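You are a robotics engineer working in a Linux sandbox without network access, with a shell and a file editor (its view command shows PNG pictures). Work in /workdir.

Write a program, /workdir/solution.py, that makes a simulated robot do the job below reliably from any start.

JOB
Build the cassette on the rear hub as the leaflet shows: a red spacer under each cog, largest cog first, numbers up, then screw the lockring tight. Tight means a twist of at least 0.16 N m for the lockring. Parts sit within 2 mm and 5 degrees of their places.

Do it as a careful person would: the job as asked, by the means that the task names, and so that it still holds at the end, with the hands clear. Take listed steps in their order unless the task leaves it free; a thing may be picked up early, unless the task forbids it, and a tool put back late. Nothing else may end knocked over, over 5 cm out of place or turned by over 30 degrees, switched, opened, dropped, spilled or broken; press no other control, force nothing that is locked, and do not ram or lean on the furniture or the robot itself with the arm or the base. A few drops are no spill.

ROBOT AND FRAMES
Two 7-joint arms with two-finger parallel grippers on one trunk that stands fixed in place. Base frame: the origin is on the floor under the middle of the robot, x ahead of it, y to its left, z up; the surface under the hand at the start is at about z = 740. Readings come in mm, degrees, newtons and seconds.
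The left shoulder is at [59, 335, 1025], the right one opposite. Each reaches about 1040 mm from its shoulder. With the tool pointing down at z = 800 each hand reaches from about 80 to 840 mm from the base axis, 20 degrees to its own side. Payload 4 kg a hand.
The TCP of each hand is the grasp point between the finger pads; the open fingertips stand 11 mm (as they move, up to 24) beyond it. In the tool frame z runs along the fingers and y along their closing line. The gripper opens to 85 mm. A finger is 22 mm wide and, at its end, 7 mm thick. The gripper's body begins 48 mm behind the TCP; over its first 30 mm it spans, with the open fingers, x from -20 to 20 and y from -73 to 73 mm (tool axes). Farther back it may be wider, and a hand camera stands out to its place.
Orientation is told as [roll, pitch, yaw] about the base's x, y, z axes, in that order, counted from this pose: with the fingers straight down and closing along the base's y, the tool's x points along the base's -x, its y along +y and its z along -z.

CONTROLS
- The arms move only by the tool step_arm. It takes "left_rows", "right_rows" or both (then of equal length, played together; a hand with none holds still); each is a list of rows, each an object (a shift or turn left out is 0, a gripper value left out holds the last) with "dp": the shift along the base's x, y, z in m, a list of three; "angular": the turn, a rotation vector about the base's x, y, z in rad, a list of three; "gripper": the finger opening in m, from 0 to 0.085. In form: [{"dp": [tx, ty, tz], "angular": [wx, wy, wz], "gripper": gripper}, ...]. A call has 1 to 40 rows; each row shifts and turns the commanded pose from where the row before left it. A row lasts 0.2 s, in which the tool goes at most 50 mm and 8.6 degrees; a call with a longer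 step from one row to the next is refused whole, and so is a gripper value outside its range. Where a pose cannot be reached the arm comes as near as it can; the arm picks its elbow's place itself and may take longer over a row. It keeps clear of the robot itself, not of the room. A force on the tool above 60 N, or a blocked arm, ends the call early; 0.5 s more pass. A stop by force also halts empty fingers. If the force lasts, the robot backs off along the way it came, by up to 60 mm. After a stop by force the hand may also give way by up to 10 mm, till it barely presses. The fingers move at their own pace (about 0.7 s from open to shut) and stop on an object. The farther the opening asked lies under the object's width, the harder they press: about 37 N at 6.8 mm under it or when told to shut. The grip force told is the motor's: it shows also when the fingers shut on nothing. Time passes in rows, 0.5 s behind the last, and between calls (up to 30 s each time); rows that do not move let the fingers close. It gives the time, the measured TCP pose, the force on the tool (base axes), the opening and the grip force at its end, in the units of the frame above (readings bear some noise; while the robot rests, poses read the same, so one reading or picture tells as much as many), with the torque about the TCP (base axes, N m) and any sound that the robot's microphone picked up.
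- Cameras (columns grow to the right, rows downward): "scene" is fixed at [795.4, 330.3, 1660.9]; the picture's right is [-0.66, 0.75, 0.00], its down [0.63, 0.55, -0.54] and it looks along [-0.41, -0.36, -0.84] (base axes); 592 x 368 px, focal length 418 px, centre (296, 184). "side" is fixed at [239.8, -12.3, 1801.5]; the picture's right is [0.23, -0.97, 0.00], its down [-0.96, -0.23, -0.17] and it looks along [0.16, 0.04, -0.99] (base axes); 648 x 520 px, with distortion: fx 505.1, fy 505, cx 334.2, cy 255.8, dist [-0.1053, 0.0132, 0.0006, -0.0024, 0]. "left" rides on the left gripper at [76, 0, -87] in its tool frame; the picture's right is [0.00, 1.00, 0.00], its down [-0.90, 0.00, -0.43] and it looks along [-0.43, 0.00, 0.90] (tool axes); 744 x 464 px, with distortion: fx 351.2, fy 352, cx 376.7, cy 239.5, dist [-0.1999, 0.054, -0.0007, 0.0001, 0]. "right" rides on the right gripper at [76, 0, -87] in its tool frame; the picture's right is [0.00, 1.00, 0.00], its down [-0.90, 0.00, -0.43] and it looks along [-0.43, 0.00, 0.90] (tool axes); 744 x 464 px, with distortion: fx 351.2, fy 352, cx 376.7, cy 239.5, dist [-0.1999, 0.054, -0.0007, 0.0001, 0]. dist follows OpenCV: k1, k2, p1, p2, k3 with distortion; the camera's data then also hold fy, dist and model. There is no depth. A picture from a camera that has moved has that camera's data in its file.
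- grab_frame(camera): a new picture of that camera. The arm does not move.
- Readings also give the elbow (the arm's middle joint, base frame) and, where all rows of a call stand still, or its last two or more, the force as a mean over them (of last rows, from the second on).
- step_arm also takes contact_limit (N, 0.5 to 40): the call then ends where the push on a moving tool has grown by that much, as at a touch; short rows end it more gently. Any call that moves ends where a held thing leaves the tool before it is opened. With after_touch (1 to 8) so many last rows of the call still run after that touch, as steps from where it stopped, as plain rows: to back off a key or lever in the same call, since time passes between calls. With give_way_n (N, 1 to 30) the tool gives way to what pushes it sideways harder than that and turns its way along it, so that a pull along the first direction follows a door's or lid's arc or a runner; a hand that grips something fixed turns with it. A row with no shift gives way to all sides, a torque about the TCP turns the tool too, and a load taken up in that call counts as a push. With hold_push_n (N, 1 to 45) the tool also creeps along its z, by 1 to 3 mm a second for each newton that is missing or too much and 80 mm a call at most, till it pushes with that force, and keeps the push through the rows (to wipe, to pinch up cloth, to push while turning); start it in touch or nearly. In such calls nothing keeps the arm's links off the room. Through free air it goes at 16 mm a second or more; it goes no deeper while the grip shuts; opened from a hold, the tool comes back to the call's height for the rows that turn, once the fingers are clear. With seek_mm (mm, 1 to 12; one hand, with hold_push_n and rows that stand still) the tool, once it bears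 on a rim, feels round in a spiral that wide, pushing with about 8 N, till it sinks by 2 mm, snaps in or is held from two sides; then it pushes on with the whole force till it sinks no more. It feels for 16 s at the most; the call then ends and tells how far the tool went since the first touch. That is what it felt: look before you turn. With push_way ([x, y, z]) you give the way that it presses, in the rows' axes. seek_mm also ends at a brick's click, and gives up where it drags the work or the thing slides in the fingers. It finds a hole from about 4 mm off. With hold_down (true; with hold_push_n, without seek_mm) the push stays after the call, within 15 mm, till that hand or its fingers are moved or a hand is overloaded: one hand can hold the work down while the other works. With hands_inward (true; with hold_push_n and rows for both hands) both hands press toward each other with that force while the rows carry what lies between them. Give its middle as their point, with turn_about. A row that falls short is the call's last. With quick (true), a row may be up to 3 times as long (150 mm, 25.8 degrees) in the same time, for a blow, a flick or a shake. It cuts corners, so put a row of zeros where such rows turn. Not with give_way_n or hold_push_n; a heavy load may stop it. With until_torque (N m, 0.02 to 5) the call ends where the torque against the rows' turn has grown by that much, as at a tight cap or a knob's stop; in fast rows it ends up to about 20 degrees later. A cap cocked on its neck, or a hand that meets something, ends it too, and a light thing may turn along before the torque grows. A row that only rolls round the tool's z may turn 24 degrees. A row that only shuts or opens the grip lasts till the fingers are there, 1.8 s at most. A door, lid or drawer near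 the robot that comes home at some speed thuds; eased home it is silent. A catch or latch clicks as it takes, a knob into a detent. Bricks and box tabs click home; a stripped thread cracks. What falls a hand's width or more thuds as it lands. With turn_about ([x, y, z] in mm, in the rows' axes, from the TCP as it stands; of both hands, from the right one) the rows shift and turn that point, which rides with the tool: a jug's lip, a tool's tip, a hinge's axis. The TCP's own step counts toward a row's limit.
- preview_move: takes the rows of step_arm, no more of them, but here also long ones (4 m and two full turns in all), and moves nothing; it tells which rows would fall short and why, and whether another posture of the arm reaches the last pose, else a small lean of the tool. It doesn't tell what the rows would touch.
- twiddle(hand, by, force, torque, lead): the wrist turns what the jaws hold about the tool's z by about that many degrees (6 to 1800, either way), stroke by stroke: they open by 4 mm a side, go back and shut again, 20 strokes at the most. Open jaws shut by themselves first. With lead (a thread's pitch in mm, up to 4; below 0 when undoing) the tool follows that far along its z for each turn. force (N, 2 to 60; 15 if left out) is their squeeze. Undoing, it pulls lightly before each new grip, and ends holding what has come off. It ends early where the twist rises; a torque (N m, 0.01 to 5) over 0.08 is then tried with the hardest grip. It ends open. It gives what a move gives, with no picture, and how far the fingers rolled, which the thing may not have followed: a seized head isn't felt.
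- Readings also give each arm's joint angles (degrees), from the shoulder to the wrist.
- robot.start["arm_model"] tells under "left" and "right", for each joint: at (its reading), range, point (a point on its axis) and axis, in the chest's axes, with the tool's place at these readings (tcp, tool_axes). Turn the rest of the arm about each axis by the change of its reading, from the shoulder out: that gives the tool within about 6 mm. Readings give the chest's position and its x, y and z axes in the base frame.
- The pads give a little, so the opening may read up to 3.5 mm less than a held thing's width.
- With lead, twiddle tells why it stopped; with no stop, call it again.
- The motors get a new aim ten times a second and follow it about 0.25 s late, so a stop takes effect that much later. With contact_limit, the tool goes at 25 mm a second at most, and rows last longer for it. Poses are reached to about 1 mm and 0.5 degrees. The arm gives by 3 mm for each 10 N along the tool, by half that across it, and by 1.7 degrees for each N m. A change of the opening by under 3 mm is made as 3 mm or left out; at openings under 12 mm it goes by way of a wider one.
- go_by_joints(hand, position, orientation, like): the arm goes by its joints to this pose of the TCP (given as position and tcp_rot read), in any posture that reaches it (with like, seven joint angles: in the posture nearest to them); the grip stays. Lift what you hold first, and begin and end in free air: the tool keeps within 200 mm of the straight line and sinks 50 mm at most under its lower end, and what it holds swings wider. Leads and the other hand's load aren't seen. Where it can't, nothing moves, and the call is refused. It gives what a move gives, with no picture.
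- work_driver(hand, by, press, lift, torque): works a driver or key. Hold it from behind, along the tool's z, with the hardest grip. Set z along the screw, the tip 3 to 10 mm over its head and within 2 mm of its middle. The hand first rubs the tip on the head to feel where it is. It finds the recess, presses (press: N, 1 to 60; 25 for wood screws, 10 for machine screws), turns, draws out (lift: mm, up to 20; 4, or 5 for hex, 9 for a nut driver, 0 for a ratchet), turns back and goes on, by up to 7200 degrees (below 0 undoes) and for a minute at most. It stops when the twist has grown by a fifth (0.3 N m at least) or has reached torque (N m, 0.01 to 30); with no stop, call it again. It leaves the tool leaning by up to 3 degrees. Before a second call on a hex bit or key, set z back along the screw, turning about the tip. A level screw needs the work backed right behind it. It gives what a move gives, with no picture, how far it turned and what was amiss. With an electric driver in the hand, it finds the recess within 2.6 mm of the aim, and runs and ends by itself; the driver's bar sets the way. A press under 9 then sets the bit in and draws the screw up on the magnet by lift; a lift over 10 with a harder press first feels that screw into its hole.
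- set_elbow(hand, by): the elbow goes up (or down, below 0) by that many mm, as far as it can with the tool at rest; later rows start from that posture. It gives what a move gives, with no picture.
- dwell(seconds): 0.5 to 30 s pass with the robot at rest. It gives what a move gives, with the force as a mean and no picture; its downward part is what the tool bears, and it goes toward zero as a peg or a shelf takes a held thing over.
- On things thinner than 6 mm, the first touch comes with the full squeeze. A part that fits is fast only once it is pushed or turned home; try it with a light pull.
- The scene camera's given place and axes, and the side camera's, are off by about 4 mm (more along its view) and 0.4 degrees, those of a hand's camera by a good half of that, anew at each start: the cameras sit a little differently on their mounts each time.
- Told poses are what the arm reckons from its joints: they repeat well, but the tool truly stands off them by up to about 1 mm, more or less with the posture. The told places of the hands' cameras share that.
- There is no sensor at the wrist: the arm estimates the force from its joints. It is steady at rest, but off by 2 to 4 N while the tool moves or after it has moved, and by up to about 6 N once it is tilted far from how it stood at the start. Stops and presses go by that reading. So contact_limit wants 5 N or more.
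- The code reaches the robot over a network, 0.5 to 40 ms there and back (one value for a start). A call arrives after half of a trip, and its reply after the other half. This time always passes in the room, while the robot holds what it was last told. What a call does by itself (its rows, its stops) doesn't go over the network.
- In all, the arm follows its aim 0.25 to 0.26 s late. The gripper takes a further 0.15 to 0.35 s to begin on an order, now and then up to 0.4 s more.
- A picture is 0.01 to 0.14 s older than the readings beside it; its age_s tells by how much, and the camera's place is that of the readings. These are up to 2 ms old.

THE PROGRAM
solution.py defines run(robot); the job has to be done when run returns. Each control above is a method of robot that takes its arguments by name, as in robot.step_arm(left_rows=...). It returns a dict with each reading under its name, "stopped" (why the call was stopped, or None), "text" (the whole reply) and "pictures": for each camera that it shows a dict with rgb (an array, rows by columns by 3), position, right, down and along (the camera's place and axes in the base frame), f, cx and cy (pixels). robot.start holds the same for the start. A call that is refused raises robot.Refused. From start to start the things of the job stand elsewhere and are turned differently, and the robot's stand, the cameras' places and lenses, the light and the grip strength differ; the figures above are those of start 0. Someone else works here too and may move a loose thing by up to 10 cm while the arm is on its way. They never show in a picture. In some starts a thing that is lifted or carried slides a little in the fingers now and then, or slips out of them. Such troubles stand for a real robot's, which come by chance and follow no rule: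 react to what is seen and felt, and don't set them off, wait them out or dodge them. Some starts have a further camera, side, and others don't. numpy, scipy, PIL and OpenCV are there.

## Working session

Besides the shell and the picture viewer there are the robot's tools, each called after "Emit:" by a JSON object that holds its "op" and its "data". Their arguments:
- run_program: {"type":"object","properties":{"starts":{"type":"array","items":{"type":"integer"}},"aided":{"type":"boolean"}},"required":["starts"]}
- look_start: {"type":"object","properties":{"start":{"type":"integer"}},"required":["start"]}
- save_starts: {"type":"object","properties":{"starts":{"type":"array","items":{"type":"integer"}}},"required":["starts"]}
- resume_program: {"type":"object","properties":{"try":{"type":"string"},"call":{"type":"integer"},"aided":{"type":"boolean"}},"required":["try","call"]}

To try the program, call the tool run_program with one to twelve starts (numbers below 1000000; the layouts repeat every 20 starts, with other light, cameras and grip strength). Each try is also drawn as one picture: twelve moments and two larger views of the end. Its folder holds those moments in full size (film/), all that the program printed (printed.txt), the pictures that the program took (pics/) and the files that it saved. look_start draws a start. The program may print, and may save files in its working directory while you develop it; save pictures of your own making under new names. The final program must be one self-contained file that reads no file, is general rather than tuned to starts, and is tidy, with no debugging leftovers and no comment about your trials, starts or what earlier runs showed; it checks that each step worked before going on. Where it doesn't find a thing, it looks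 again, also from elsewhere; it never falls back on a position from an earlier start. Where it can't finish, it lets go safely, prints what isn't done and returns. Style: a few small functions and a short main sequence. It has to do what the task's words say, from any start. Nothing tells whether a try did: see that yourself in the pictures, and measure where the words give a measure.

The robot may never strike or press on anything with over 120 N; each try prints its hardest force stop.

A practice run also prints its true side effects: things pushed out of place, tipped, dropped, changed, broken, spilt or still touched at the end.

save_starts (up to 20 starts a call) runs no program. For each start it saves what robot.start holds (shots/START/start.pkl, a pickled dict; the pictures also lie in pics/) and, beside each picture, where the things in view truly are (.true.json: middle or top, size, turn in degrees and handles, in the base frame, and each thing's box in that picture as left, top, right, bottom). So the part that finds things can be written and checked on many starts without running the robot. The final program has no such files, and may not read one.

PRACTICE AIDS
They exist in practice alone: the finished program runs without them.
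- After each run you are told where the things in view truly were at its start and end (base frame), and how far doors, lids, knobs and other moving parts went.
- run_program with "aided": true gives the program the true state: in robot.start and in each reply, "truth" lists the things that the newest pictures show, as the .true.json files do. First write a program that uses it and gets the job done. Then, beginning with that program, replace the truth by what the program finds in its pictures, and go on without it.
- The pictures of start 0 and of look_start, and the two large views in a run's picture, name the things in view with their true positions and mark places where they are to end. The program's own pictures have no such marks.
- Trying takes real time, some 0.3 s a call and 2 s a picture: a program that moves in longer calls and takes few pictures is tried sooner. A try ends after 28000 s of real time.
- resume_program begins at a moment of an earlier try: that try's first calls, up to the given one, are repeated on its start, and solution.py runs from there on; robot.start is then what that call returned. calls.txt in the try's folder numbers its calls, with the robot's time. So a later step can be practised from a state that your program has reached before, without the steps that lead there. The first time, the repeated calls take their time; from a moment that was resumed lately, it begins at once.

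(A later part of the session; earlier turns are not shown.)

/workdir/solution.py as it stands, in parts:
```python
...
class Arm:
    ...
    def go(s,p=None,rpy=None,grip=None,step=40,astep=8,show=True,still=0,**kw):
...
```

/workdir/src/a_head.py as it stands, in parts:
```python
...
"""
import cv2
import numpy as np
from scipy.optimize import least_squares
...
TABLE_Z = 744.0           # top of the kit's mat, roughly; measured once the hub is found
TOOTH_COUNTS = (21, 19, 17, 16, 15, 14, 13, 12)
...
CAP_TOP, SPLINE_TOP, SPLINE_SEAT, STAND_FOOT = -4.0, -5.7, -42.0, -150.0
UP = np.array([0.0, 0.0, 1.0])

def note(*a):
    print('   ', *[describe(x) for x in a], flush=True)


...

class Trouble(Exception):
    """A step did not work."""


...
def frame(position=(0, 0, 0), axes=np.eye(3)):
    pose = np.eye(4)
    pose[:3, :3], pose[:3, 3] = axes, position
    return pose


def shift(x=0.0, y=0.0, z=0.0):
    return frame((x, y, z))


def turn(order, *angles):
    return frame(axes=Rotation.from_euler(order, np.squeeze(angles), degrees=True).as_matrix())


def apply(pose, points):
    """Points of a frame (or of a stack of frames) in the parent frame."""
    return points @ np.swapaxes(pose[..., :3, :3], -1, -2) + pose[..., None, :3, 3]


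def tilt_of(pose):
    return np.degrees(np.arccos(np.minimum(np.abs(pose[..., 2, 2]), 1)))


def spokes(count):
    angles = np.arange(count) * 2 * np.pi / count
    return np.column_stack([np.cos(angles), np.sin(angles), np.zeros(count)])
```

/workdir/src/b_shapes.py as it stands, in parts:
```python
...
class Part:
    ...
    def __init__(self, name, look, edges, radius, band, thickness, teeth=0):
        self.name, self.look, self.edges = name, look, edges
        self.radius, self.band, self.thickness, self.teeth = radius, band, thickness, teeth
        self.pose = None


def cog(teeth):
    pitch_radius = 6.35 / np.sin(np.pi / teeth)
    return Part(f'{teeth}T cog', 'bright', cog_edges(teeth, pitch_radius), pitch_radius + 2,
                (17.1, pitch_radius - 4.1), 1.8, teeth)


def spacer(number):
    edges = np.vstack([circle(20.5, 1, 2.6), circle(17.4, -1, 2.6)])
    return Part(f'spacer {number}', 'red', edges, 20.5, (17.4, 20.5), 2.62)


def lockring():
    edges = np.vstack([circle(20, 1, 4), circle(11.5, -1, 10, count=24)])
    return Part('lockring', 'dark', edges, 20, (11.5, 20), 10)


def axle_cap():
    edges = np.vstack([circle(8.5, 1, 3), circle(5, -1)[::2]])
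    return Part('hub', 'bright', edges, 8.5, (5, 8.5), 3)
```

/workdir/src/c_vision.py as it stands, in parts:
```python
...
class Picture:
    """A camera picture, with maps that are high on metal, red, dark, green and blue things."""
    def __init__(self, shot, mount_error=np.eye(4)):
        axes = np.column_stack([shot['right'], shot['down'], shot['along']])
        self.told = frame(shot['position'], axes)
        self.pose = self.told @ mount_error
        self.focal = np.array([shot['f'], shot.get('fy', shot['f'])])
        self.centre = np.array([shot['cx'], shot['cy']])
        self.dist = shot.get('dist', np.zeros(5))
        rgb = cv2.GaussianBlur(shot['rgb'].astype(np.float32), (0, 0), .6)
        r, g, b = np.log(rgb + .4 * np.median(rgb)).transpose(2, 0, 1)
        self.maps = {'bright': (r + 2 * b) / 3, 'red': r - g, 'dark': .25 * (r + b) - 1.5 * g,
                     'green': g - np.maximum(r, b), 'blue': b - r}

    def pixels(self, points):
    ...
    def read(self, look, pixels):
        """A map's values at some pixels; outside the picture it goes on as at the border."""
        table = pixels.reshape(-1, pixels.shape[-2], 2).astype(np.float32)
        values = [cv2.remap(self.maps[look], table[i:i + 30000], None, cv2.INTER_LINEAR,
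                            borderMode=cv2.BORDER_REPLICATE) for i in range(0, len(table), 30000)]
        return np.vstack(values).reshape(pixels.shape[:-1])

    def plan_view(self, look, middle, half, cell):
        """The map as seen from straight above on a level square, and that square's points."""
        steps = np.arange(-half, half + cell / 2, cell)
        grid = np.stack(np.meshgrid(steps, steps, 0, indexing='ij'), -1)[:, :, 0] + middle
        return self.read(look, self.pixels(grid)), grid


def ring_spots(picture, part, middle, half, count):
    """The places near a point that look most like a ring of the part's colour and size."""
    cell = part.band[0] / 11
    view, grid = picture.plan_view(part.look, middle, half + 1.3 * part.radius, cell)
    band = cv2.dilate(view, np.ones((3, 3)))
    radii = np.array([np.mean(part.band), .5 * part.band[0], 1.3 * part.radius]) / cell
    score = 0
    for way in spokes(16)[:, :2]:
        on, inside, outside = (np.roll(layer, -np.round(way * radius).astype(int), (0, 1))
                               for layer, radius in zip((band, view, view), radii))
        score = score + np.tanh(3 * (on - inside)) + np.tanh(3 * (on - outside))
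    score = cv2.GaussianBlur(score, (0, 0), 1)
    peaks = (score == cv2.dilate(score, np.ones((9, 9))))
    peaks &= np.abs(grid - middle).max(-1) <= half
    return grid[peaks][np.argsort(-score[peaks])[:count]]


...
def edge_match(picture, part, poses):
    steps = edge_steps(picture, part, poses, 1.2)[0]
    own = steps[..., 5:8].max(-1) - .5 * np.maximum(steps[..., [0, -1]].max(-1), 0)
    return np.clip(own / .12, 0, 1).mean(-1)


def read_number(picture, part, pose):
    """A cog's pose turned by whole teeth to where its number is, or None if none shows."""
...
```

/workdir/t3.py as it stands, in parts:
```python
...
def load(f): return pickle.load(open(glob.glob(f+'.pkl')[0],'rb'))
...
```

View /workdir/v/a.png

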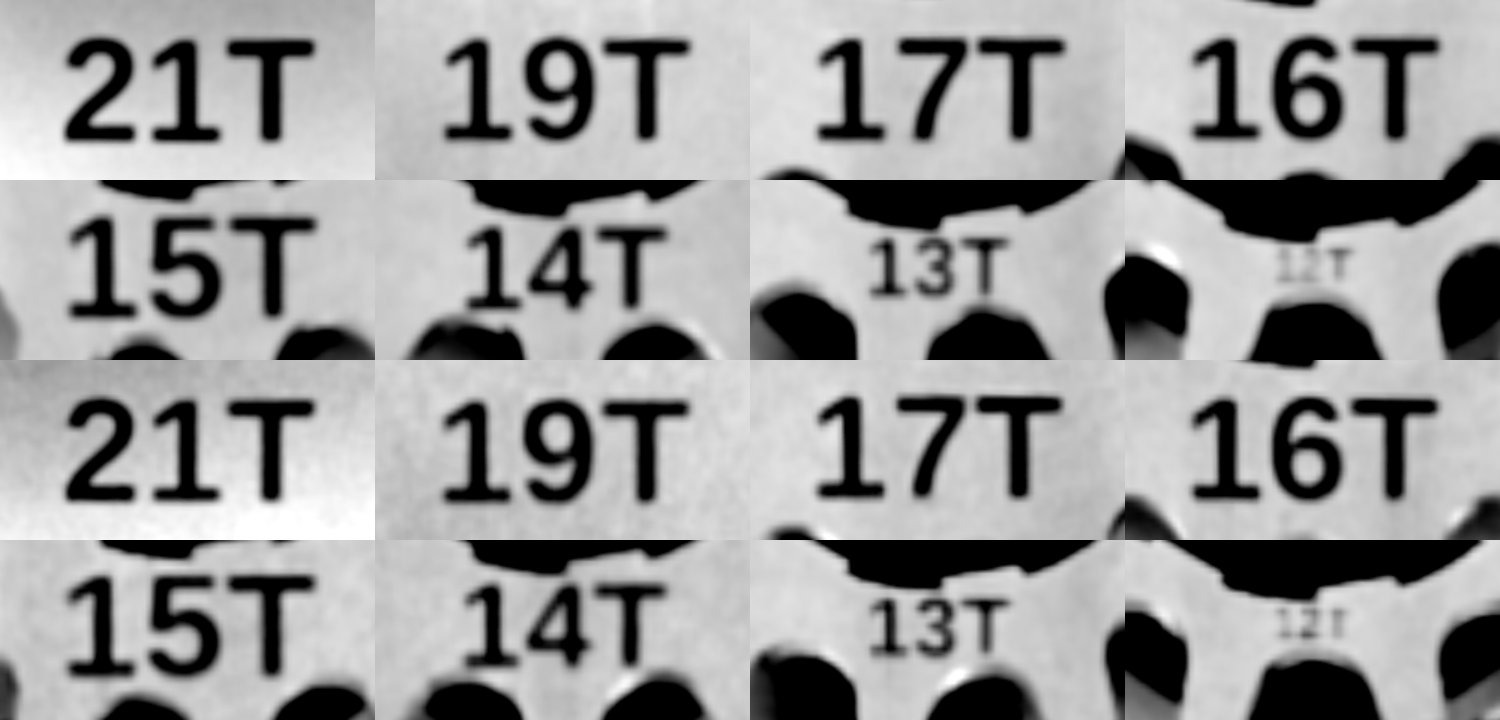

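```bash
cd /workdir; cat > src/d_hand.py <<'E'
# ---------------------------------------------------------------- the hands

TOOL_DOWN = turn('y', 180)
WIDE_OPEN = 85.0
ARM_REACH, WRIST_TO_TCP = 715.0, 310.0


def finger_reach(opening):
    """How far the fingertips stand beyond the TCP; they swing forward as they shut."""
    return .89 * np.sqrt(57.15 ** 2 - (min(opening, WIDE_OPEN) / 2 - 4.9) ** 2) - 27.3


def backed_to(pose, height):
    """A tool pose drawn back along its fingers till it is at least that high."""
    return pose @ shift(z=min(0, (height - pose[2, 3]) / pose[2, 2]))


class Hand:
    """One arm with its gripper and camera."""

    def __init__(self, robot, side):
        self.robot, self.side, self.reply = robot, side, robot.start
        self.sign = 1 if side == 'left' else -1
        self.shoulder = np.add(robot.start['chest position'],
                               robot.start['arm_model'][side]['point'][1])
        self.mount_error = np.eye(4)
        self.hub = None          # the end of the axle, as this arm reckons it
        self.load = None         # pose of the held part in the tool frame

    def reading(self, name):
        return self.reply[f'{self.side}_{name}']

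    @property
    def pose(self):
        return shift(*self.reading('position')) @ turn('xyz', self.reading('tcp_rot')) @ TOOL_DOWN

    def look(self):
        shot = self.robot.grab_frame(camera=self.side)['pictures'][self.side]
        return Picture(shot, self.mount_error)

    def stretch(self, pose):
        return np.linalg.norm(pose[:3, 3] - WRIST_TO_TCP * pose[:3, 2] - self.shoulder)

    def bearing(self, point):
        return np.degrees(np.arctan2(*(point[:2] - self.shoulder[:2])[::-1]))

    def lean_and_roll(self, pose):
        """The tool's lean as a rotation vector, and its roll (0 to 360) from the wrist's stop."""
        axis = np.cross(UP, -pose[:3, 2])
        lean = axis / max(np.linalg.norm(axis), 1e-9) * np.arccos(np.clip(-pose[2, 2], -1, 1))
        level = Rotation.from_rotvec(-lean).as_matrix() @ (pose @ TOOL_DOWN)[:3, :3]
        yaw = np.degrees(np.arctan2(level[1, 0], level[0, 0]))
        return lean, (yaw - self.bearing(pose[:3, 3])) % 360

    def upright(self, point, roll):
        """The pose with the fingers straight down at a point."""
        return shift(*point) @ turn('z', roll + self.bearing(point)) @ TOOL_DOWN

    def rows(self, goals, step, turn_step=7.5):
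        """Rows from the present pose through the goals, round the way that the wrist can go."""
        rows, start = [], self.pose
        lean, roll = self.lean_and_roll(start)
        roll += 360 * round((180 - self.sign * self.reading('joint angles')[6] - roll) / 360)
        for goal in goals:
            new_lean, new_roll = self.lean_and_roll(goal)
            if abs((new_roll - roll + 180) % 360 - 180) < 20:
                new_roll += 360 * round((roll - new_roll) / 360)
            yaws = roll + self.bearing(start[:3, 3]), new_roll + self.bearing(goal[:3, 3])
            way = goal[:3, 3] - start[:3, 3]
            angle = abs(yaws[1] - yaws[0]) + np.degrees(np.linalg.norm(new_lean - lean))
            count = int(max(np.linalg.norm(way) / step, angle / turn_step)) + 1
            turns = (Rotation.from_rotvec(np.linspace(lean, new_lean, count + 1))
                     * Rotation.from_rotvec(np.outer(np.radians(np.linspace(*yaws, count + 1)), UP)))
            rows += [{'dp': (way / count / 1000).tolist(), 'angular': w.tolist()}
                     for w in (turns[1:] * turns[:-1].inv()).as_rotvec()]
            start, lean, roll = goal, new_lean, new_roll
        return rows

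    def play(self, rows, **options):
        """Play rows; tells whether a touch ended them early."""
        for first in range(0, len(rows), 40):
            self.reply = self.robot.step_arm(**{f'{self.side}_rows': rows[first:first + 40]},
                                             **options)
            stopped = self.reply['stopped']
            if stopped and 'left the tool' in stopped:
                self.load = None
                raise Trouble('it slipped out of the fingers')
            if stopped and not options:
                raise Trouble(stopped)
            if stopped:
                return True
        return False

    def can_reach(self, goals):
        rows = self.rows(goals, 150, 30)[:40]
        return 'fall short' not in self.robot.preview_move(**{f'{self.side}_rows': rows})['text']

    def move(self, goal, opening=None, step=None):
        rows = self.rows([goal], step or (45 if self.load is None else 25))
        if opening is not None:
            rows[0]['gripper'] = min(opening, WIDE_OPEN) / 1000
        self.play(rows + [{}])
        if np.linalg.norm((self.pose - goal)[:3, 3]) > 10:
            raise Trouble(f'the {self.side} hand fell short of its goal')

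    def feel(self, goal, step=4.0, force=8.0):
        """Move slowly toward a pose; tells whether something was touched on the way."""
        return self.play(self.rows([goal], step, 4), contact_limit=force)

    def grip(self, opening):
        self.play([{'gripper': float(np.clip(opening, 0, WIDE_OPEN)) / 1000}, {}, {}])

    def rise(self):
        """Draw back along the fingers to above everything on the bench."""
        if self.pose[2, 3] < self.hub[2, 3] + 40:
            self.move(backed_to(self.pose, self.hub[2, 3] + 45))

    def travel(self, goal, opening=None):
        """Go to a pose over the top of things, unless it is close by."""
        ahead = np.linalg.inv(self.pose) @ goal
        if np.hypot(*ahead[:2, 3]) > 15 or np.trace(ahead[:3, :3]) < 2.96:
            self.rise()
            if goal[2, 3] < self.hub[2, 3] + 40:
                self.move(backed_to(goal, self.hub[2, 3] + 45), opening)
        self.move(goal, opening)

    def park(self):
        place = self.hub[:3, 3] + [-130, 340 * self.sign, 170]
        if np.linalg.norm(self.pose[:3, 3] - place) > 30:
            self.travel(self.upright(place, np.clip(self.lean_and_roll(self.pose)[1], 40, 320)))


E
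cat > src/e_find.py <<'E'
# ---------------------------------------------------------------- finding the hub and the parts

class Bench:
    """What is known of the work: the hands, the parts in building order, the kit's posts."""

    def __init__(self, robot):
        self.robot = robot
        self.hands = [Hand(robot, 'left'), Hand(robot, 'right')]
        self.loose = [part for k, teeth in enumerate(TOOTH_COUNTS)
                      for part in (spacer(k + 1), cog(teeth))] + [lockring()]
        self.built = []
        self.posts = {}

    @property
    def hub(self):
        return self.hands[0].hub

    def use(self, hand):
        """Clear the other hand out of this one's way."""
        self.hands[hand is self.hands[0]].park()
        return hand

    def seat(self, part):
        """The height, from the axle's end, of the next part's lower face once it is on."""
        if part.look == 'dark':
            return SPLINE_TOP
        return SPLINE_SEAT + sum(done.thickness for done in self.built)


def stand_place(pictures):
    """Roughly where the hub's blue stand is: the bluest spot with green mat all round it."""
    blue = green = 0
    for picture in pictures:
        view, grid = picture.plan_view('green', np.array([550, 0, TABLE_Z]), 600, 4)
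        green = np.maximum(green, cv2.blur((view > .1) * 1.0, (55, 55)))
        view = picture.plan_view('blue', np.array([550, 0, TABLE_Z]), 600, 4)[0]
        blue = blue + cv2.blur((view > .25) * 1.0, (19, 19))
    return grid[np.unravel_index(np.argmax(blue * green ** 3), green.shape)]


def see_cap(picture, hub, half=0):
    """The hub's pose as the bright cap on its axle shows it, or None."""
    cap, guess = axle_cap(), hub @ shift(z=CAP_TOP)
    spots = ring_spots(picture, cap, guess[:3, 3], half, 4) if half else [guess[:3, 3]]
    pose, match = fit([picture], cap, [frame(spot, hub[:3, :3]) for spot in spots],
                      (4, 4, .01, .01, .01), 2.5)
    note('cap', pose, match)
    return frame(pose[:3, 3] - UP * CAP_TOP, hub[:3, :3]) if match > .6 else None


def calibrate(hand):
    """Find the hub and the camera's place on its mount: view the axle all round, then touch it."""
    sights = []
    for roll, aside, height in ((40, 0, 110), (40, -60, 50), (40, 0, 40), (180, 0, 40),
                                (180, 30, 130), (320, 0, 40))[::1]:
        roll = 180 + (roll - 180) * hand.sign
        hand.move(hand.upright(hand.hub[:3, 3] + UP * height, roll) @ shift(aside), WIDE_OPEN)
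        picture = hand.look()
        hub = see_cap(picture, hand.hub, 12 if sights else 45)
        if hub is not None:
            sights.append((picture, picture.pixels(hub[:3, 3] + UP * CAP_TOP)))
            hand.hub = hub
        elif not sights:
            break
    if len(sights) < 5:
        raise Trouble('the hub was not found')

    def misfit(values, touched):
        hand.mount_error = shift(*values[3:6]) @ turn('xyz', values[6:])
        errors = [values[3:6] / 2.5, values[6:] / .25, [(values[2] - z) / .1 for z in touched]]
        for picture, pixel in sights:
            picture.pose = picture.told @ hand.mount_error
            errors.append((picture.pixels(values[:3] + UP * CAP_TOP) - pixel) / .5)
        return np.concatenate(errors)

    def solve(*touched):
        found = least_squares(misfit, np.r_[hand.hub[:3, 3], np.zeros(6)], args=(touched,)).x
        note('calibration', found, misfit(found, touched)[6:])
        hand.hub[:3, 3] = found[:3]
        misfit(found, touched)

    solve()
    above = hand.upright(hand.hub[:3, 3] + UP * (finger_reach(0) + 12), roll)
    hand.grip(0)
    hand.move(above)
    if not hand.feel(above @ shift(z=20), 1, 5):
        raise Trouble('the axle was not felt')
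    solve(hand.pose[2, 3] - finger_reach(0))
    hand.rise()


def find_hub(bench):
    """Find the hub for both hands; if it is not where it seemed to be, look again from above."""
    pictures = [Picture(shot) for shot in bench.robot.start['pictures'].values()]
    for retry in bench.hands + [None]:
        for hand in bench.hands:
            hand.hub, hand.mount_error = shift(*stand_place(pictures) - UP * STAND_FOOT), np.eye(4)
        try:
            calibrate(bench.use(bench.hands[1]))
            bench.hands[0].hub = bench.hands[1].hub.copy()
            return calibrate(bench.use(bench.hands[0]))
        except Trouble:
            if retry is None:
                raise
            bench.use(retry).travel(retry.upright(np.array([400, 100 * retry.sign, 1130]),
                                                  180 - 145 * retry.sign))
            pictures = [retry.look()]


def lying_ways(part):
    """Turns that a part may have when it lies flat or leans on something."""
    leans = [turn('zyz', -way, tilt, way) for tilt, count in ((0, 1), (18, 6), (36, 10))
             for way in np.arange(count) * 360 / count]
    if part.teeth:
        others = [turn('z', k * 120 / part.teeth) for k in range(3)]
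    else:
        others = [np.eye(4)] + [shift(z=-10) @ turn('y', 180)] * (part.look == 'dark')
    return np.array([lean @ other for lean in leans for other in others])


def plausible(bench, part, pose):
    """Whether a part can rest there: on the bench or the hub, and not where another part is."""
    x, y, z = pose[:3, 3] - bench.hub[:3, 3]
    on_hub = np.hypot(x, y) < 50 and bench.seat(part) - 1 < z < 25
    on_bench = STAND_FOOT - 12 < z < STAND_FOOT + 45 and np.hypot(x, y) > 30
    taken = [other.pose[:3, 3] for other in bench.loose if other is not part
             and other.look == part.look == 'red' and other.pose is not None] + part.ruled_out
    return (on_hub or on_bench) and all(np.linalg.norm(pose[:3, 3] - p) > 14 for p in taken)


def search(bench, picture, part):
    """The part's pose in a picture of the whole kit, or None."""
    middle = bench.hub[:3, 3]
    spots = list(ring_spots(picture, part, middle + UP * (STAND_FOOT + 12), 330, 14))
    for height in (0, bench.seat(part) + part.thickness):
        spots += list(ring_spots(picture, part, middle + UP * height, 35, 1))
    found = [fit([picture], part, shift(*spot) @ lying_ways(part), reach=5) for spot in spots]
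    found = [(match - np.linalg.norm(pose[:2, 3] - middle[:2]) / 1000, pose, match)
             for pose, match in found if match > .62 and plausible(bench, part, pose)]
    note('search', part.name, *[x for f in sorted(found, key=lambda f: -f[0])[:2] for x in f[1:]])
    return max(found, key=lambda entry: entry[0])[1] if found else None


def overviews(bench):
    """Pictures of the kit, first from afar, then of each corner and from other sides."""
    for x, y, distance, roll in ((-10, 90, 430, 35), (110, 130, 300, 35), (-130, 150, 300, 35),
                                 (0, 60, 280, 270), (20, 250, 380, 100), (60, 40, 300, 130)):
        for hand in bench.hands:
            target = bench.hub[:3, 3] + [x, y * hand.sign, STAND_FOOT]
            pose = hand.upright(target, 180 + (roll - 180) * hand.sign)
            pose = pose @ shift(.36 * distance - 76, 0, 87 - .93 * distance)
            while hand.stretch(pose) > ARM_REACH:
                pose[:2, 3] += .02 * (hand.shoulder[:2] - pose[:2, 3])
            pose = hand.upright(pose[:3, 3], np.clip(hand.lean_and_roll(pose)[1], 30, 330))
            bench.use(hand).travel(pose, WIDE_OPEN)
            yield hand.look()


def survey(bench, wanted):
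    """Look over the kit till the wanted parts are found; notes the other loose parts too."""
    earlier = {part: part.pose for part in bench.loose if part.pose is not None}
    for part in bench.loose:
        part.pose = None
    for count, picture in enumerate(overviews(bench)):
        for part in bench.loose:
            if part.pose is None and part in earlier:
                pose, match = fit([picture], part, earlier[part])
                part.pose = pose if match > .62 and plausible(bench, part, pose) else None
        for part in bench.loose:
            if part.pose is None:
                part.pose = search(bench, picture, part)
            if part.teeth and part.pose is not None and not part.number_seen:
                numbered = read_number(picture, part, part.pose)
                part.pose, part.number_seen = ((part.pose, False) if numbered is None
                                               else (numbered, True))
        if count and all(part.pose is not None for part in wanted):
            return
    raise Trouble('not found: ' + ', '.join(part.name for part in wanted if part.pose is None))


def take_stock(bench):
    """Find every part. Raised ones stand on posts, and the cogs lie keyed as the hub is."""
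    survey(bench, bench.loose)
    for part in bench.loose:
        if part.pose[2, 3] - part.thickness > bench.hub[2, 3] + STAND_FOOT + 5:
            bench.posts[part] = part.pose
    key = np.median([part.pose[:2, 0] for part in bench.loose if part.number_seen], axis=0)
    for hand in bench.hands:
        hand.hub = shift(*hand.hub[:3, 3]) @ turn('z', np.degrees(np.arctan2(key[1], key[0])))
    note('stock', bench.hub, *[p.pose for p in bench.loose])


E
cat > src/f_grasp.py <<'E'
# ---------------------------------------------------------------- choosing a grasp

Grasp = namedtuple('Grasp', 'hand tool width')


def obstacles(bench, part):
    """Points on the hub and its stand, on the kit's posts and on the other parts."""
    def disc(pose, radius, z=0.0):
        return apply(pose, np.vstack([spokes(int(r) + 1) * r + UP * z
                                      for r in np.arange(radius, 0, -10)]))

    clouds = [disc(bench.hub, 48, STAND_FOOT + 6), disc(bench.hub, 9), disc(bench.hub, 17, SPLINE_TOP)]
    clouds += [disc(bench.hub, 30, z) for z in np.arange(SPLINE_SEAT - 1, STAND_FOOT, -15)]
    clouds += [disc(pose, 22 if owner.teeth else 17, -2) for owner, pose in bench.posts.items()]
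    clouds += [disc(other.pose, other.radius) for other in bench.built + bench.loose
               if other is not part and other.pose is not None]
    return np.vstack(clouds)


def hand_blocks(width):
    """The gripper as blocks (x from, x to, |y| from, |y| to, front z) that reach back along z."""
    half, tips = min(width + 10, WIDE_OPEN) / 2, finger_reach(width)
    return np.array([[-11, 11, min(width, WIDE_OPEN) / 2, half + 8, tips],
                     [-14, 14, half, half + 20, tips - 22], [-20, 20, -99, 62 + half / 4, -32],
                     [-52, 40, -99, 40, -66], [40, 92, -99, 16, -68], [-50, 85, -99, 50, -135]])


def clearance(tool, blocks, points):
    """The least room between the hand and some points, all along its way in."""
    x, y, z = apply(np.linalg.inv(tool), points).T[:, :, None]
    x0, x1, y0, y1, front = blocks.T
    return np.max([x0 - x, x - x1, y0 - abs(y), abs(y) - y1, z - front], 0).min()


def lowest(tool, blocks):
    corners = [(x, side * y1, front) for x0, x1, _, y1, front in blocks
               for x in (x0, x1) for side in (-1, 1)]
    return apply(tool, np.array(corners))[:, 2].min()


def grip_depth(bench, part):
    """How far the fingertips should go past the middle of the part's rim."""
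    if part.look == 'dark':
        return 5.5
    below = bench.seat(part) - (bench.built[-1].thickness if part.teeth else 0)
    return min(8.5, SPLINE_TOP - 3.4 - below + part.thickness / 2)


def plan_grasp(bench, part, check=True):
    """The handiest grasp that is clear of things and in reach both here and at the hub."""
    rim = part.pose @ shift(z=-min(part.thickness, 4) / 2)
    rim = rim if rim[2, 2] > 0 else rim @ turn('y', 180)
    width, offset, leans = 2 * part.radius - .3, shift(), (0, -10, 10, -20, 20, -30, 30)
    if width > WIDE_OPEN:
        offset, leans = shift(WEDGE_OFFSET), (0,)
    count = part.teeth * (1 + part.teeth % 2) or 18
    blocks, points, wanted = hand_blocks(width), obstacles(bench, part), grip_depth(bench, part)
    points = points[np.linalg.norm(points - rim[:3, 3], axis=1) < 220]
    options = []
    for spin, lean in product(np.arange(count) * 360 / count, leans):
        depth = wanted - 8 * abs(np.sin(np.radians(lean))) * (wanted < 5)
        tool = rim @ turn('z', spin) @ offset @ turn('y', lean) @ TOOL_DOWN
        tool = tool @ shift(z=depth - finger_reach(width))
        lack = max(0, bench.hub[2, 3] + STAND_FOOT - 1 - lowest(tool, blocks)) / -tool[2, 2]
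        tool = tool @ shift(z=-lack)
        room = clearance(tool, blocks, points)
        cost = (abs(lean) / 8 + tilt_of(tool) / 20 + lack / 3 + 3 * max(0, 1.5 + lack - depth)
                + .5 * max(0, 4 - room) + 3 * max(0, -room))
        cost += sum(2 * (np.trace(tool[:3, :3].T @ old[:3, :3]) > 2.8) for old in part.failed)
        for hand in bench.hands:
            route = [backed_to(tool, hand.hub[2, 3] + 45), tool,
                     hand.hub @ shift(z=30) @ np.linalg.inv(rim) @ tool]
            rolls = np.array([hand.lean_and_roll(pose)[1] for pose in [hand.pose] + route])
            stretch = max(map(hand.stretch, route))
            across = hand.sign * (bench.hub[1, 3] - tool[1, 3])
            options.append((cost + abs(rolls[1] - rolls[0]) / 200 + stretch / 200
                            + max(0, stretch - ARM_REACH) + max(0, across - 110)
                            + max(0, abs(rolls[1:] - 180).max() - 155), hand, tool, route, room))
    options.sort(key=lambda option: option[0])
    for cost, hand, tool, route, room in options[:12]:
        if not check or hand.can_reach(route):
            note('plan', part.name, hand.side, tool @ TOOL_DOWN, 'cost', cost, 'room', room)
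            return Grasp(hand, tool, width)
    raise Trouble('it is out of reach')


E
cat > src/g_steps.py <<'E'
# ---------------------------------------------------------------- picking up

def examine(bench, part):
    """Measure a loose part from two places close by, and see which face is up."""
    hand, tool, width = plan_grasp(bench, part)
    bench.use(hand).travel(backed_to(tool, max(hand.hub[2, 3] + 45, tool[2, 3] + 60)), WIDE_OPEN)
    pictures = [hand.look()]
    hand.move(tool @ shift(z=-55), width + 10)
    pictures.append(hand.look())
    guesses = [part.pose, *shift(*part.pose[:3, 3]) @ lying_ways(part)]
    pose, match = fit(pictures, part, guesses, reach=5)
    note('examine', part.name, pose, match, [edge_match(p, part, pose[None])[0] for p in pictures])
    if match < .62:
        raise Trouble('it is not where it was seen')
    if part.teeth:
        numbered = [read_number(picture, part, pose) for picture in pictures[::-1]]
        pose = next((p for p in numbered if p is not None),
                    pose @ shift(z=-part.thickness) @ turn('y', 180))
    part.pose = pose


def wedge(hand, tool):
    """Take a cog that is wider than the open jaws: push them onto its rim, against its peg."""
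    hand.feel(tool @ shift(-7, 0, -3))
    hand.move(tool @ shift(-1, 0, -3), step=2)
    pushed = tool @ shift(17, 0, 5)
    hand.play(hand.rows([pushed], 2) + [{}])
    back = (hand.pose - pushed)[:3, 3] - .5 * tool[:3, 0]
    hand.play([{'dp': (back / 5000).tolist()}] * 5 + [{}] * 2)


def pick(bench, part, grasp):
    hand, tool, width = grasp
    bench.use(hand).travel(tool @ shift(-7 * (width > WIDE_OPEN), 0, -45), width + 10)
    if width > WIDE_OPEN:
        wedge(hand, tool)
        holds = hand.reading('finger_gap') > WIDE_OPEN + .7
    else:
        hand.feel(tool @ shift(z=-4))
        hand.feel(tool, 1.5)
        holds = np.linalg.norm((hand.pose - tool)[:3, 3]) < 3.5
        if holds:
            hand.grip(width - 11)
            holds = abs(hand.reading('finger_gap') - width) < 3
    note('picked', hand.pose @ TOOL_DOWN, hand.reading('finger_gap'), hand.reading('contact_force'))
    if not holds:
        part.failed.append(tool)
        hand.grip(width + 10)
        raise Trouble('the grasp missed')
    hand.load = np.linalg.inv(hand.pose) @ part.pose
    hand.move(shift(z=8) @ hand.pose, step=4)
    hand.rise()


def let_go(hand, part):
    if 2 * part.radius > WIDE_OPEN:
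        hand.play([{'dp': (-1.5e-3 * hand.pose[:3, 0]).tolist()}] * 11, contact_limit=40)
    hand.load = None
    hand.grip(hand.reading('finger_gap') + 10)
    hand.move(shift(z=max(20, hand.hub[2, 3] + 45 - hand.pose[2, 3])) @ hand.pose, step=25)


# ---------------------------------------------------------------- putting on

def see_load(hand, part):
    """Measure how the part sits in the fingers, where it may have slid; gives the picture."""
    picture, tool = hand.look(), hand.pose
    pivot = shift(*hand.load[:3, 3])
    guesses = [tool @ shift(x, 0, z) @ pivot @ turn('xy', roll, pitch) @ np.linalg.inv(pivot) @ hand.load
               for x, z, roll, pitch in product((0, -6, 6), (0, -6, 6), (0,), (0, -14, 14, -30, 30))]
    spins = [turn('z', k * 120 / part.teeth) for k in (0, -1, 1)] if part.teeth else [np.eye(4)]
    pose, match = fit([picture], part, [guess @ spin for guess in guesses for spin in spins])
    note('load', np.linalg.inv(tool @ hand.load) @ pose, match)
    if match < .55:
        raise Trouble('it is not seen in the fingers')
    numbered = read_number(picture, part, pose) if part.teeth else None
    hand.load = np.linalg.inv(tool) @ (pose if numbered is None else numbered)
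    return picture


def over_hub(hand, part, height, aside=(0, 0)):
    """The tool pose that holds the part square over the hub, its lower face at that height."""
    return hand.hub @ shift(*aside, height + part.thickness) @ np.linalg.inv(hand.load)


def line_up(hand, part):
    """Bring the held part over the axle and correct by the camera till the two are in line."""
    height = 40 if part.look == 'dark' else .5
    hand.travel(over_hub(hand, part, max(height, 25)))
    for _ in range(3):
        hand.feel(over_hub(hand, part, height))
        hub = see_cap(see_load(hand, part), hand.hub)
        hand.hub = hand.hub if hub is None else hub
        error = np.linalg.inv(hand.pose) @ over_hub(hand, part, height)
        if np.linalg.norm(error[:3, 3]) < 2.5 and np.trace(error[:3, :3]) > 2.997:
            return
        hand.feel(over_hub(hand, part, height + 8))


def slide_on(bench, hand, part):
    """Lower the part onto the splines; where it bears on their ends, feel for the way in."""
    def depth():
        return hand.hub[2, 3] + SPLINE_TOP + part.thickness - (hand.pose @ hand.load)[2, 3]

    seat = bench.seat(part)
    for aside in [(0, 0), *spokes(6)[:, :2] * .7, *spokes(10)[:, :2] * 1.4]:
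        for height in (3.5, 2.3, 1.3):
            hand.feel(over_hub(hand, part, SPLINE_TOP + height, aside), 2, 6)
        note('aim', np.linalg.inv(hand.hub) @ hand.pose @ hand.load)
        hand.feel(over_hub(hand, part, max(seat - 1, SPLINE_TOP - 4), aside), 1, 5)
        note('depth', depth(), hand.reading('contact_force'))
        if part.look == 'dark':
            return
        if depth() < 1.3 and 2 * part.radius < WIDE_OPEN:
            hand.play([{}] * 2, hold_push_n=8, seek_mm=2, push_way=[0, 0, -1])
            note('sought', depth(), np.linalg.inv(hand.hub) @ hand.pose @ hand.load)
        if depth() > 1.3:
            hand.feel(shift(z=SPLINE_TOP - seat - depth() and depth() + seat - SPLINE_TOP) @ hand.pose, 2, 6)
            note('down', depth(), np.linalg.inv(hand.hub) @ hand.pose @ hand.load)
            return
    raise Trouble('it does not go onto the splines')


def is_seated(bench, hand, part):
    """Look whether the part lies level at its place on the hub."""
    seat = hand.hub @ shift(z=bench.seat(part) + part.thickness)
    pose, match = fit([hand.look()], part, [seat @ shift(z=z) for z in (0, 2.5, 5)],
                      (.5, .5, 5, 3, 3), 2)
    error = np.linalg.inv(seat) @ pose
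    note('seated', error, match)
    part.pose = pose
    return match > .3 and np.linalg.norm(error[:3, 3]) < 1.6 and tilt_of(error) < 4


def put_on(bench, part):
    """Take one part to its place on the hub; after a mishap, find it again and start over."""
    for _ in range(6):
        try:
            if part.pose is None:
                survey(bench, [part])
            examine(bench, part)
            grasp = plan_grasp(bench, part)
            pick(bench, part, grasp)
            line_up(grasp.hand, part)
            slide_on(bench, grasp.hand, part)
            let_go(grasp.hand, part)
            if not is_seated(bench, grasp.hand, part):
                note('NOT SEATED')
            bench.built.append(bench.loose.pop(0))
            return grasp.hand
        except Trouble as trouble:
            print(f'{part.name}: {trouble}')
            part.pose = None
    raise Trouble(f'the {part.name} could not be put on')


def tighten(bench, hand, ring):
    """Screw the lockring down till the twist rises, then make sure that it resists."""
    cog_top = bench.built[-2].pose[2, 3]
    for turns in (0, 1.5, 3, 4.5):
        tips = max(hand.hub[2, 3] + SPLINE_TOP + 4.5 - turns, cog_top + 2.5 + 1.5 * (turns < 4))
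        tool = hand.upright(np.r_[hand.hub[:2, 3], tips + finger_reach(40)], 180)
        hand.travel(tool @ shift(z=-15), 55)
        hand.feel(tool, 2)
        hand.move(tool)
        hand.reply = bench.robot.twiddle(hand=hand.side, by=540, force=30, torque=.3, lead=1.0)
        note('twiddle', hand.reply['stopped'], hand.pose @ TOOL_DOWN, hand.reading('joint angles')[6])
        if hand.reply['stopped']:
            break
    hand.rise()
    is_seated(bench, hand, ring)


def run(robot):
    bench = Bench(robot)
    try:
        find_hub(bench)
        take_stock(bench)
        while bench.loose:
            hand = put_on(bench, bench.loose[0])
            print('on the hub:', bench.built[-1].name, hand.reply['clock'])
        tighten(bench, hand, bench.built[-1])
    except Trouble as trouble:
        print('Not done:', trouble)
E
python - <<'E'
s=open('/workdir/src/a_head.py').read()
s=s.replace("import cv2\n","from collections import namedtuple\nfrom itertools import product\n\nimport cv2\n").replace("UP = np","WEDGE_OFFSET = 20.0\nUP = np")
open('/workdir/src/a_head.py','w').write(s)
s=open('/workdir/src/b_shapes.py').read()
s=s.replace("        self.pose = None\n","        self.pose, self.number_seen = None, False\n        self.failed, self.ruled_out = [], []      # grasps that missed, places of look-alikes\n")
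open('/workdir/src/b_shapes.py','w').write(s)
s=open('/workdir/src/g_steps.py').read()
s=s.replace("shift(z=SPLINE_TOP - seat - depth() and depth() + seat - SPLINE_TOP)","shift(z=min(0, depth() + seat - SPLINE_TOP))")
open('/workdir/src/g_steps.py','w').write(s)
E
cat > build.sh <<'E'
#!/bin/bash
# usage: build.sh [dev tail]
cd /workdir; cat src/[a-z]_*.py $1 > solution.py; python -c "import ast;ast.parse(open('solution.py').read())"; wc -l solution.py
E
chmod +x build.sh; ./build.sh
cat > t7.py <<'E'
import pickle,json,time
exec(open('solution.py').read())
for i in range(20):
    s=pickle.load(open(f'shots/{i}/start.pkl','rb'))
    P=[Picture(x) for x in s['pictures'].values()]
    off={0:(0,0),1:(50,50),2:(100,50),3:(-50,-50),4:(-100,-50),5:(50,50),6:(-100,50),7:(0,100),8:(-50,50),9:(0,0),10:(100,-50),11:(-100,-100),12:(-100,-50),13:(100,-100),14:(-50,0),15:(50,50),16:(50,0),17:(0,-50),18:(50,-50),19:(0,50)}[i]
    t=np.array([525+off[0],off[1]])
    print(i,stand_place(P)[:2]-t,[(stand_place([p])[:2]-t).tolist() for p in P])
E
python t7.py
```

```text
846 solution.py
0 [-11.   0.] [[-15.0, 36.0], [-11.0, -16.0], [-7.0, 0.0], [-11.0, -4.0]]
1 [-9.  2.] [[-13.0, -2.0], [-17.0, -2.0], [-17.0, 2.0], [-9.0, -2.0]]
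2 [-11.   2.] [[-3.0, -10.0], [-15.0, -2.0], [-19.0, -2.0], [-11.0, -2.0]]
3 [-13.  -2.] [[-1.0, 2.0], [-9.0, -38.0], [-17.0, -2.0], [-13.0, -58.0]]
4 [ -7. -18.] [[-7.0, -2.0], [-3.0, -30.0], [-15.0, 2.0], [-7.0, -30.0]]
5 [-13.  -2.] [[-13.0, -26.0], [-13.0, -6.0], [-13.0, -2.0], [-9.0, -6.0]]
6 [-3.  2.] [[-3.0, -34.0], [-3.0, -38.0], [-3.0, 34.0], [-11.0, 2.0]]
7 [-7. -4.] [[5.0, 24.0], [-15.0, -4.0], [-15.0, 0.0], [-7.0, -40.0]]
8 [-9. -6.] [[-13.0, -34.0], [3.0, -38.0], [-13.0, -6.0], [-13.0, -6.0]]
9 [-15.   0.] [[-15.0, 28.0], [-15.0, 0.0], [-19.0, 4.0], [-11.0, 4.0]]
10 [-15.  -2.] [[-3.0, 30.0], [-11.0, -2.0], [-15.0, -2.0], [-15.0, -2.0]]
11 [-11.  -4.] [[-3.0, 36.0], [-3.0, -36.0], [-11.0, 0.0], [-15.0, 0.0]]
12 [-283.  650.] [[-11.0, -6.0], [-7.0, -34.0], [-3.0, 38.0], [-11.0, -6.0]]
13 [-11.   0.] [[1.0, -20.0], [-11.0, 0.0], [-19.0, 4.0], [-11.0, -8.0]]
14 [-9. -4.] [[-9.0, -28.0], [-13.0, -16.0], [-17.0, 0.0], [-17.0, 0.0]]
15 [-13.   2.] [[3.0, 30.0], [-21.0, -2.0], [-17.0, -6.0], [-17.0, 6.0]]
16 [-13.  -4.] [[-9.0, -24.0], [-17.0, -8.0], [-21.0, -4.0], [-625.0, -600.0]]
17 [-15.   6.] [[-3.0, 30.0], [-11.0, -26.0], [-15.0, 6.0], [-11.0, -6.0]]
18 [-9. -2.] [[-5.0, -26.0], [-17.0, -26.0], [-13.0, -2.0], [-9.0, -2.0]]
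19 [-11.  -2.] [[-11.0, 14.0], [-7.0, -2.0], [-19.0, 10.0], [-23.0, 10.0]]
```

```bash
cd /workdir; wc -l src/*; python - <<'E'
s=open('/workdir/src/c_vision.py').read()
s=s.replace("'blue': b - r}","'blue': b - (r + g) / 2}")
s=s.replace("""        return self.read(look, self.pixels(grid)), grid
""","""        pixels = self.pixels(grid)
        inside = ((pixels > 0) & (pixels < self.maps[look].shape[::-1])).all(-1)
        return np.where(inside, self.read(look, pixels), np.median(self.maps[look])), grid
""")
open('/workdir/src/c_vision.py','w').write(s)
s=open('/workdir/src/e_find.py').read()
i=s.index("    blue = green = 0"); j=s.index("def see_cap")
s=s[:i]+'''    score = 0
    for picture in pictures:
        (green, grid), (blue, _) = (picture.plan_view(look, np.array([550, 0, TABLE_Z]), 500, 4)
                                    for look in ('green', 'blue'))
        score = score + (cv2.blur((blue > .15) * 1.0, (19, 19))
                         * cv2.blur((green > .08) * 1.0, (55, 55)) ** 2)
    return grid[np.unravel_index(np.argmax(score), score.shape)]


'''+s[j:]
s=s.replace("(320, 0, 40))[::1]:","(320, 0, 40)):")
open('/workdir/src/e_find.py','w').write(s)
E
./build.sh; python t7.py
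```

```text
   67 src/a_head.py
   55 src/b_shapes.py
  130 src/c_vision.py
  132 src/d_hand.py
  192 src/e_find.py
   86 src/f_grasp.py
  184 src/g_steps.py
  846 total
848 solution.py
0 [-11.   0.] [[-15.0, 40.0], [-11.0, -4.0], [-7.0, 0.0], [-15.0, -4.0]]
1 [-13.   2.] [[-13.0, -2.0], [-13.0, -2.0], [-13.0, 2.0], [-9.0, -2.0]]
2 [-7. -2.] [[1.0, 6.0], [-11.0, -2.0], [-15.0, -6.0], [1.0, -2.0]]
3 [-9. -2.] [[-1.0, 14.0], [-9.0, -6.0], [-13.0, -6.0], [-9.0, -42.0]]
4 [-3.  2.] [[1.0, -14.0], [-3.0, -22.0], [-15.0, 6.0], [-7.0, -6.0]]
5 [-9. -2.] [[-5.0, -22.0], [-13.0, -6.0], [-9.0, -2.0], [-1.0, -2.0]]
6 [-3. -2.] [[1.0, -10.0], [-11.0, 6.0], [-3.0, 18.0], [-11.0, 2.0]]
7 [-7.  0.] [[1.0, 20.0], [-11.0, -4.0], [-11.0, 0.0], [-7.0, -32.0]]
8 [-9. -6.] [[-9.0, -26.0], [3.0, -6.0], [-9.0, -2.0], [-9.0, -6.0]]
9 [-11.   0.] [[-7.0, 4.0], [-3.0, 0.0], [-3.0, 0.0], [-11.0, 4.0]]
10 [-11.   2.] [[1.0, 10.0], [-11.0, -2.0], [-11.0, -2.0], [-15.0, -2.0]]
11 [-11.   0.] [[-3.0, 36.0], [-3.0, -4.0], [-3.0, -4.0], [-15.0, 0.0]]
12 [-7. -2.] [[-7.0, -6.0], [-7.0, -26.0], [-3.0, 34.0], [-11.0, -6.0]]
13 [-7.  0.] [[5.0, -8.0], [-11.0, 0.0], [-15.0, 4.0], [-7.0, -8.0]]
14 [-9. -4.] [[-1.0, -20.0], [-9.0, -4.0], [-9.0, 0.0], [-13.0, 0.0]]
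15 [-13.   2.] [[3.0, 22.0], [-17.0, -2.0], [-13.0, -6.0], [-17.0, 6.0]]
16 [-13.  -4.] [[-5.0, -20.0], [-13.0, -8.0], [-17.0, -4.0], [-9.0, -36.0]]
17 [-7.  2.] [[-3.0, 18.0], [-11.0, -10.0], [-3.0, 6.0], [-11.0, -2.0]]
18 [-9. -2.] [[-1.0, -10.0], [-17.0, -2.0], [-13.0, -6.0], [-9.0, -2.0]]
19 [-11.   2.] [[-11.0, 6.0], [5.0, -2.0], [-15.0, 2.0], [-23.0, -2.0]]
```

```bash
cd /workdir; python - <<'E'
s=open('/workdir/src/a_head.py').read()
i=s.index('def note('); j=s.index('class Trouble')
open('/workdir/src/a_head.py','w').write(s[:i]+s[j:])
E
cat > dev.py <<'E'


# ======== dev
import time, pickle, builtins
LOG = open('log.txt', 'w'); TRUTH = []; CLOCK = [0]; NPIC = [0]; T0 = time.time()
def describe(x):
    if isinstance(x, np.ndarray) and x.shape == (4, 4):
        return '%s/%s' % (np.round(x[:3, 3], 1).tolist(), np.round(Rotation.from_matrix(x[:3, :3]).as_euler('xyz', degrees=True), 1).tolist())
    if isinstance(x, (np.ndarray, float, np.floating)):
        return np.round(np.array(x, float), 2).tolist()
    return x
def note(*a):
    extra = []
    if a[0] in ('examine',) and TRUTH:
        t = min(TRUTH, key=lambda t: np.linalg.norm(np.array(t['centre']) - a[2][:3, 3])); extra = ['TRUE', t['name'][:9], t['centre'], t['yaw'], t['tilt']]
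    builtins.print('%5.0f p%d' % (CLOCK[0], NPIC[0]), *[describe(x) for x in a], *extra, file=LOG, flush=True)
def print(*a):
    note('##', *a)
    if not str(a[0]).startswith('on the hub'): builtins.print('%5.0f' % CLOCK[0], *[str(x)[:150] for x in a], flush=True)
class Spy:
    def __init__(s, r): s.r = r; s.start = r.start; s.Refused = r.Refused
    def __getattr__(s, n):
        def f(**k):
            o = getattr(s.r, n)(**k)
            if n == 'grab_frame': NPIC[0] += 1
            if 'clock' in o: CLOCK[0] = o['clock']
            if o.get('truth'):
                t = o['truth']; TRUTH[:] = t.get('things', t) if isinstance(t, dict) else t
            if n == 'preview_move' and 'fall short' in o['text']: note('preview', o['text'][:200].replace('\n', ' '))
            return o
        return f
_run = run
def run(robot):
    _run(Spy(robot)); builtins.print('sim %.0f s, real %.0f s, %d pictures' % (CLOCK[0], time.time() - T0, NPIC[0]))
E
./build.sh dev.py
```

```text
870 solution.py
```

Emit:
{"op": "run_program", "data": {"starts": [40], "aided": true}}

```text
start 40: the program ran to its end; ended at 326 s after 258 calls; force stops 0; side effects: none; picture: runs/026_start40/film.png
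truly, at the start (base frame, mm): cassette spacer middle [374.0, 207.0, 755.0], turned -90.0 degrees; twenty-one-tooth cog middle [570.0, 186.0, 761.0], turned -90.0 degrees; cassette spacer middle [374.0, 138.0, 755.0], turned -90.0 degrees; nineteen-tooth cog middle [635.0, 90.0, 761.0], turned -90.0 degrees; cassette spacer middle [374.0, 69.0, 755.0], turned -90.0 degrees; seventeen-tooth cog middle [635.0, -88.0, 761.0], turned -90.0 degrees; cassette spacer middle [374.0, 0.0, 755.0], turned -90.0 degrees; sixteen-tooth cog middle [568.0, -190.0, 761.0], turned -90.0 degrees; cassette spacer middle [374.0, -69.0, 755.0], turned -90.0 degrees; fifteen-tooth cog middle [458.0, 198.0, 761.0], turned -90.0 degrees; cassette spacer middle [374.0, -138.0, 755.0], turned -90.0 degrees; fourteen-tooth cog middle [462.0, 103.0, 761.0], turned -90.0 degrees; cassette spacer middle [374.0, -207.0, 755.0], turned -90.0 degrees; thirteen-tooth cog middle [462.0, -103.0, 761.0], turned -90.0 degrees; cassette spacer middle [442.0, 0.0, 755.0], turned -90.0 degrees; twelve-tooth cog middle [458.0, -198.0, 761.0], turned -90.0 degrees
truly, at the end (base frame, mm): cassette spacer middle [374.0, 207.0, 755.0], turned -90.0 degrees; twenty-one-tooth cog middle [525.0, 0.0, 856.0], turned -90.0 degrees; cassette spacer middle [374.0, 138.0, 755.0], turned -90.0 degrees; nineteen-tooth cog middle [525.0, 1.0, 860.0], turned -90.0 degrees; cassette spacer middle [525.0, 0.0, 862.0], turned -91.0 degrees; seventeen-tooth cog middle [635.0, -88.0, 761.0], turned -90.0 degrees; cassette spacer middle [525.0, 0.0, 858.0], turned -91.0 degrees; sixteen-tooth cog middle [568.0, -190.0, 761.0], turned -90.0 degrees; cassette spacer middle [374.0, -69.0, 755.0], turned -90.0 degrees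; fifteen-tooth cog middle [458.0, 198.0, 761.0], turned -90.0 degrees; cassette spacer middle [374.0, -138.0, 755.0], turned -90.0 degrees; fourteen-tooth cog middle [462.0, 103.0, 761.0], turned -90.0 degrees; cassette spacer middle [374.0, -207.0, 755.0], turned -90.0 degrees; thirteen-tooth cog middle [462.0, -103.0, 761.0], turned -90.0 degrees; cassette spacer middle [525.0, 0.0, 853.0], turned -90.0 degrees; twelve-tooth cog middle [458.0, -198.0, 761.0], turned -90.0 degrees
  114 21T cog: it is out of reach
  255 17T cog: it is out of reach
  266 17T cog: it is not where it was seen
  281 17T cog: it is not where it was seen
  296 17T cog: it is not where it was seen
  310 17T cog: it is not where it was seen
  326 17T cog: it is not where it was seen
  326 Not done: the 17T cog could not be put on
sim 326 s, real 287 s, 57 pictures
```

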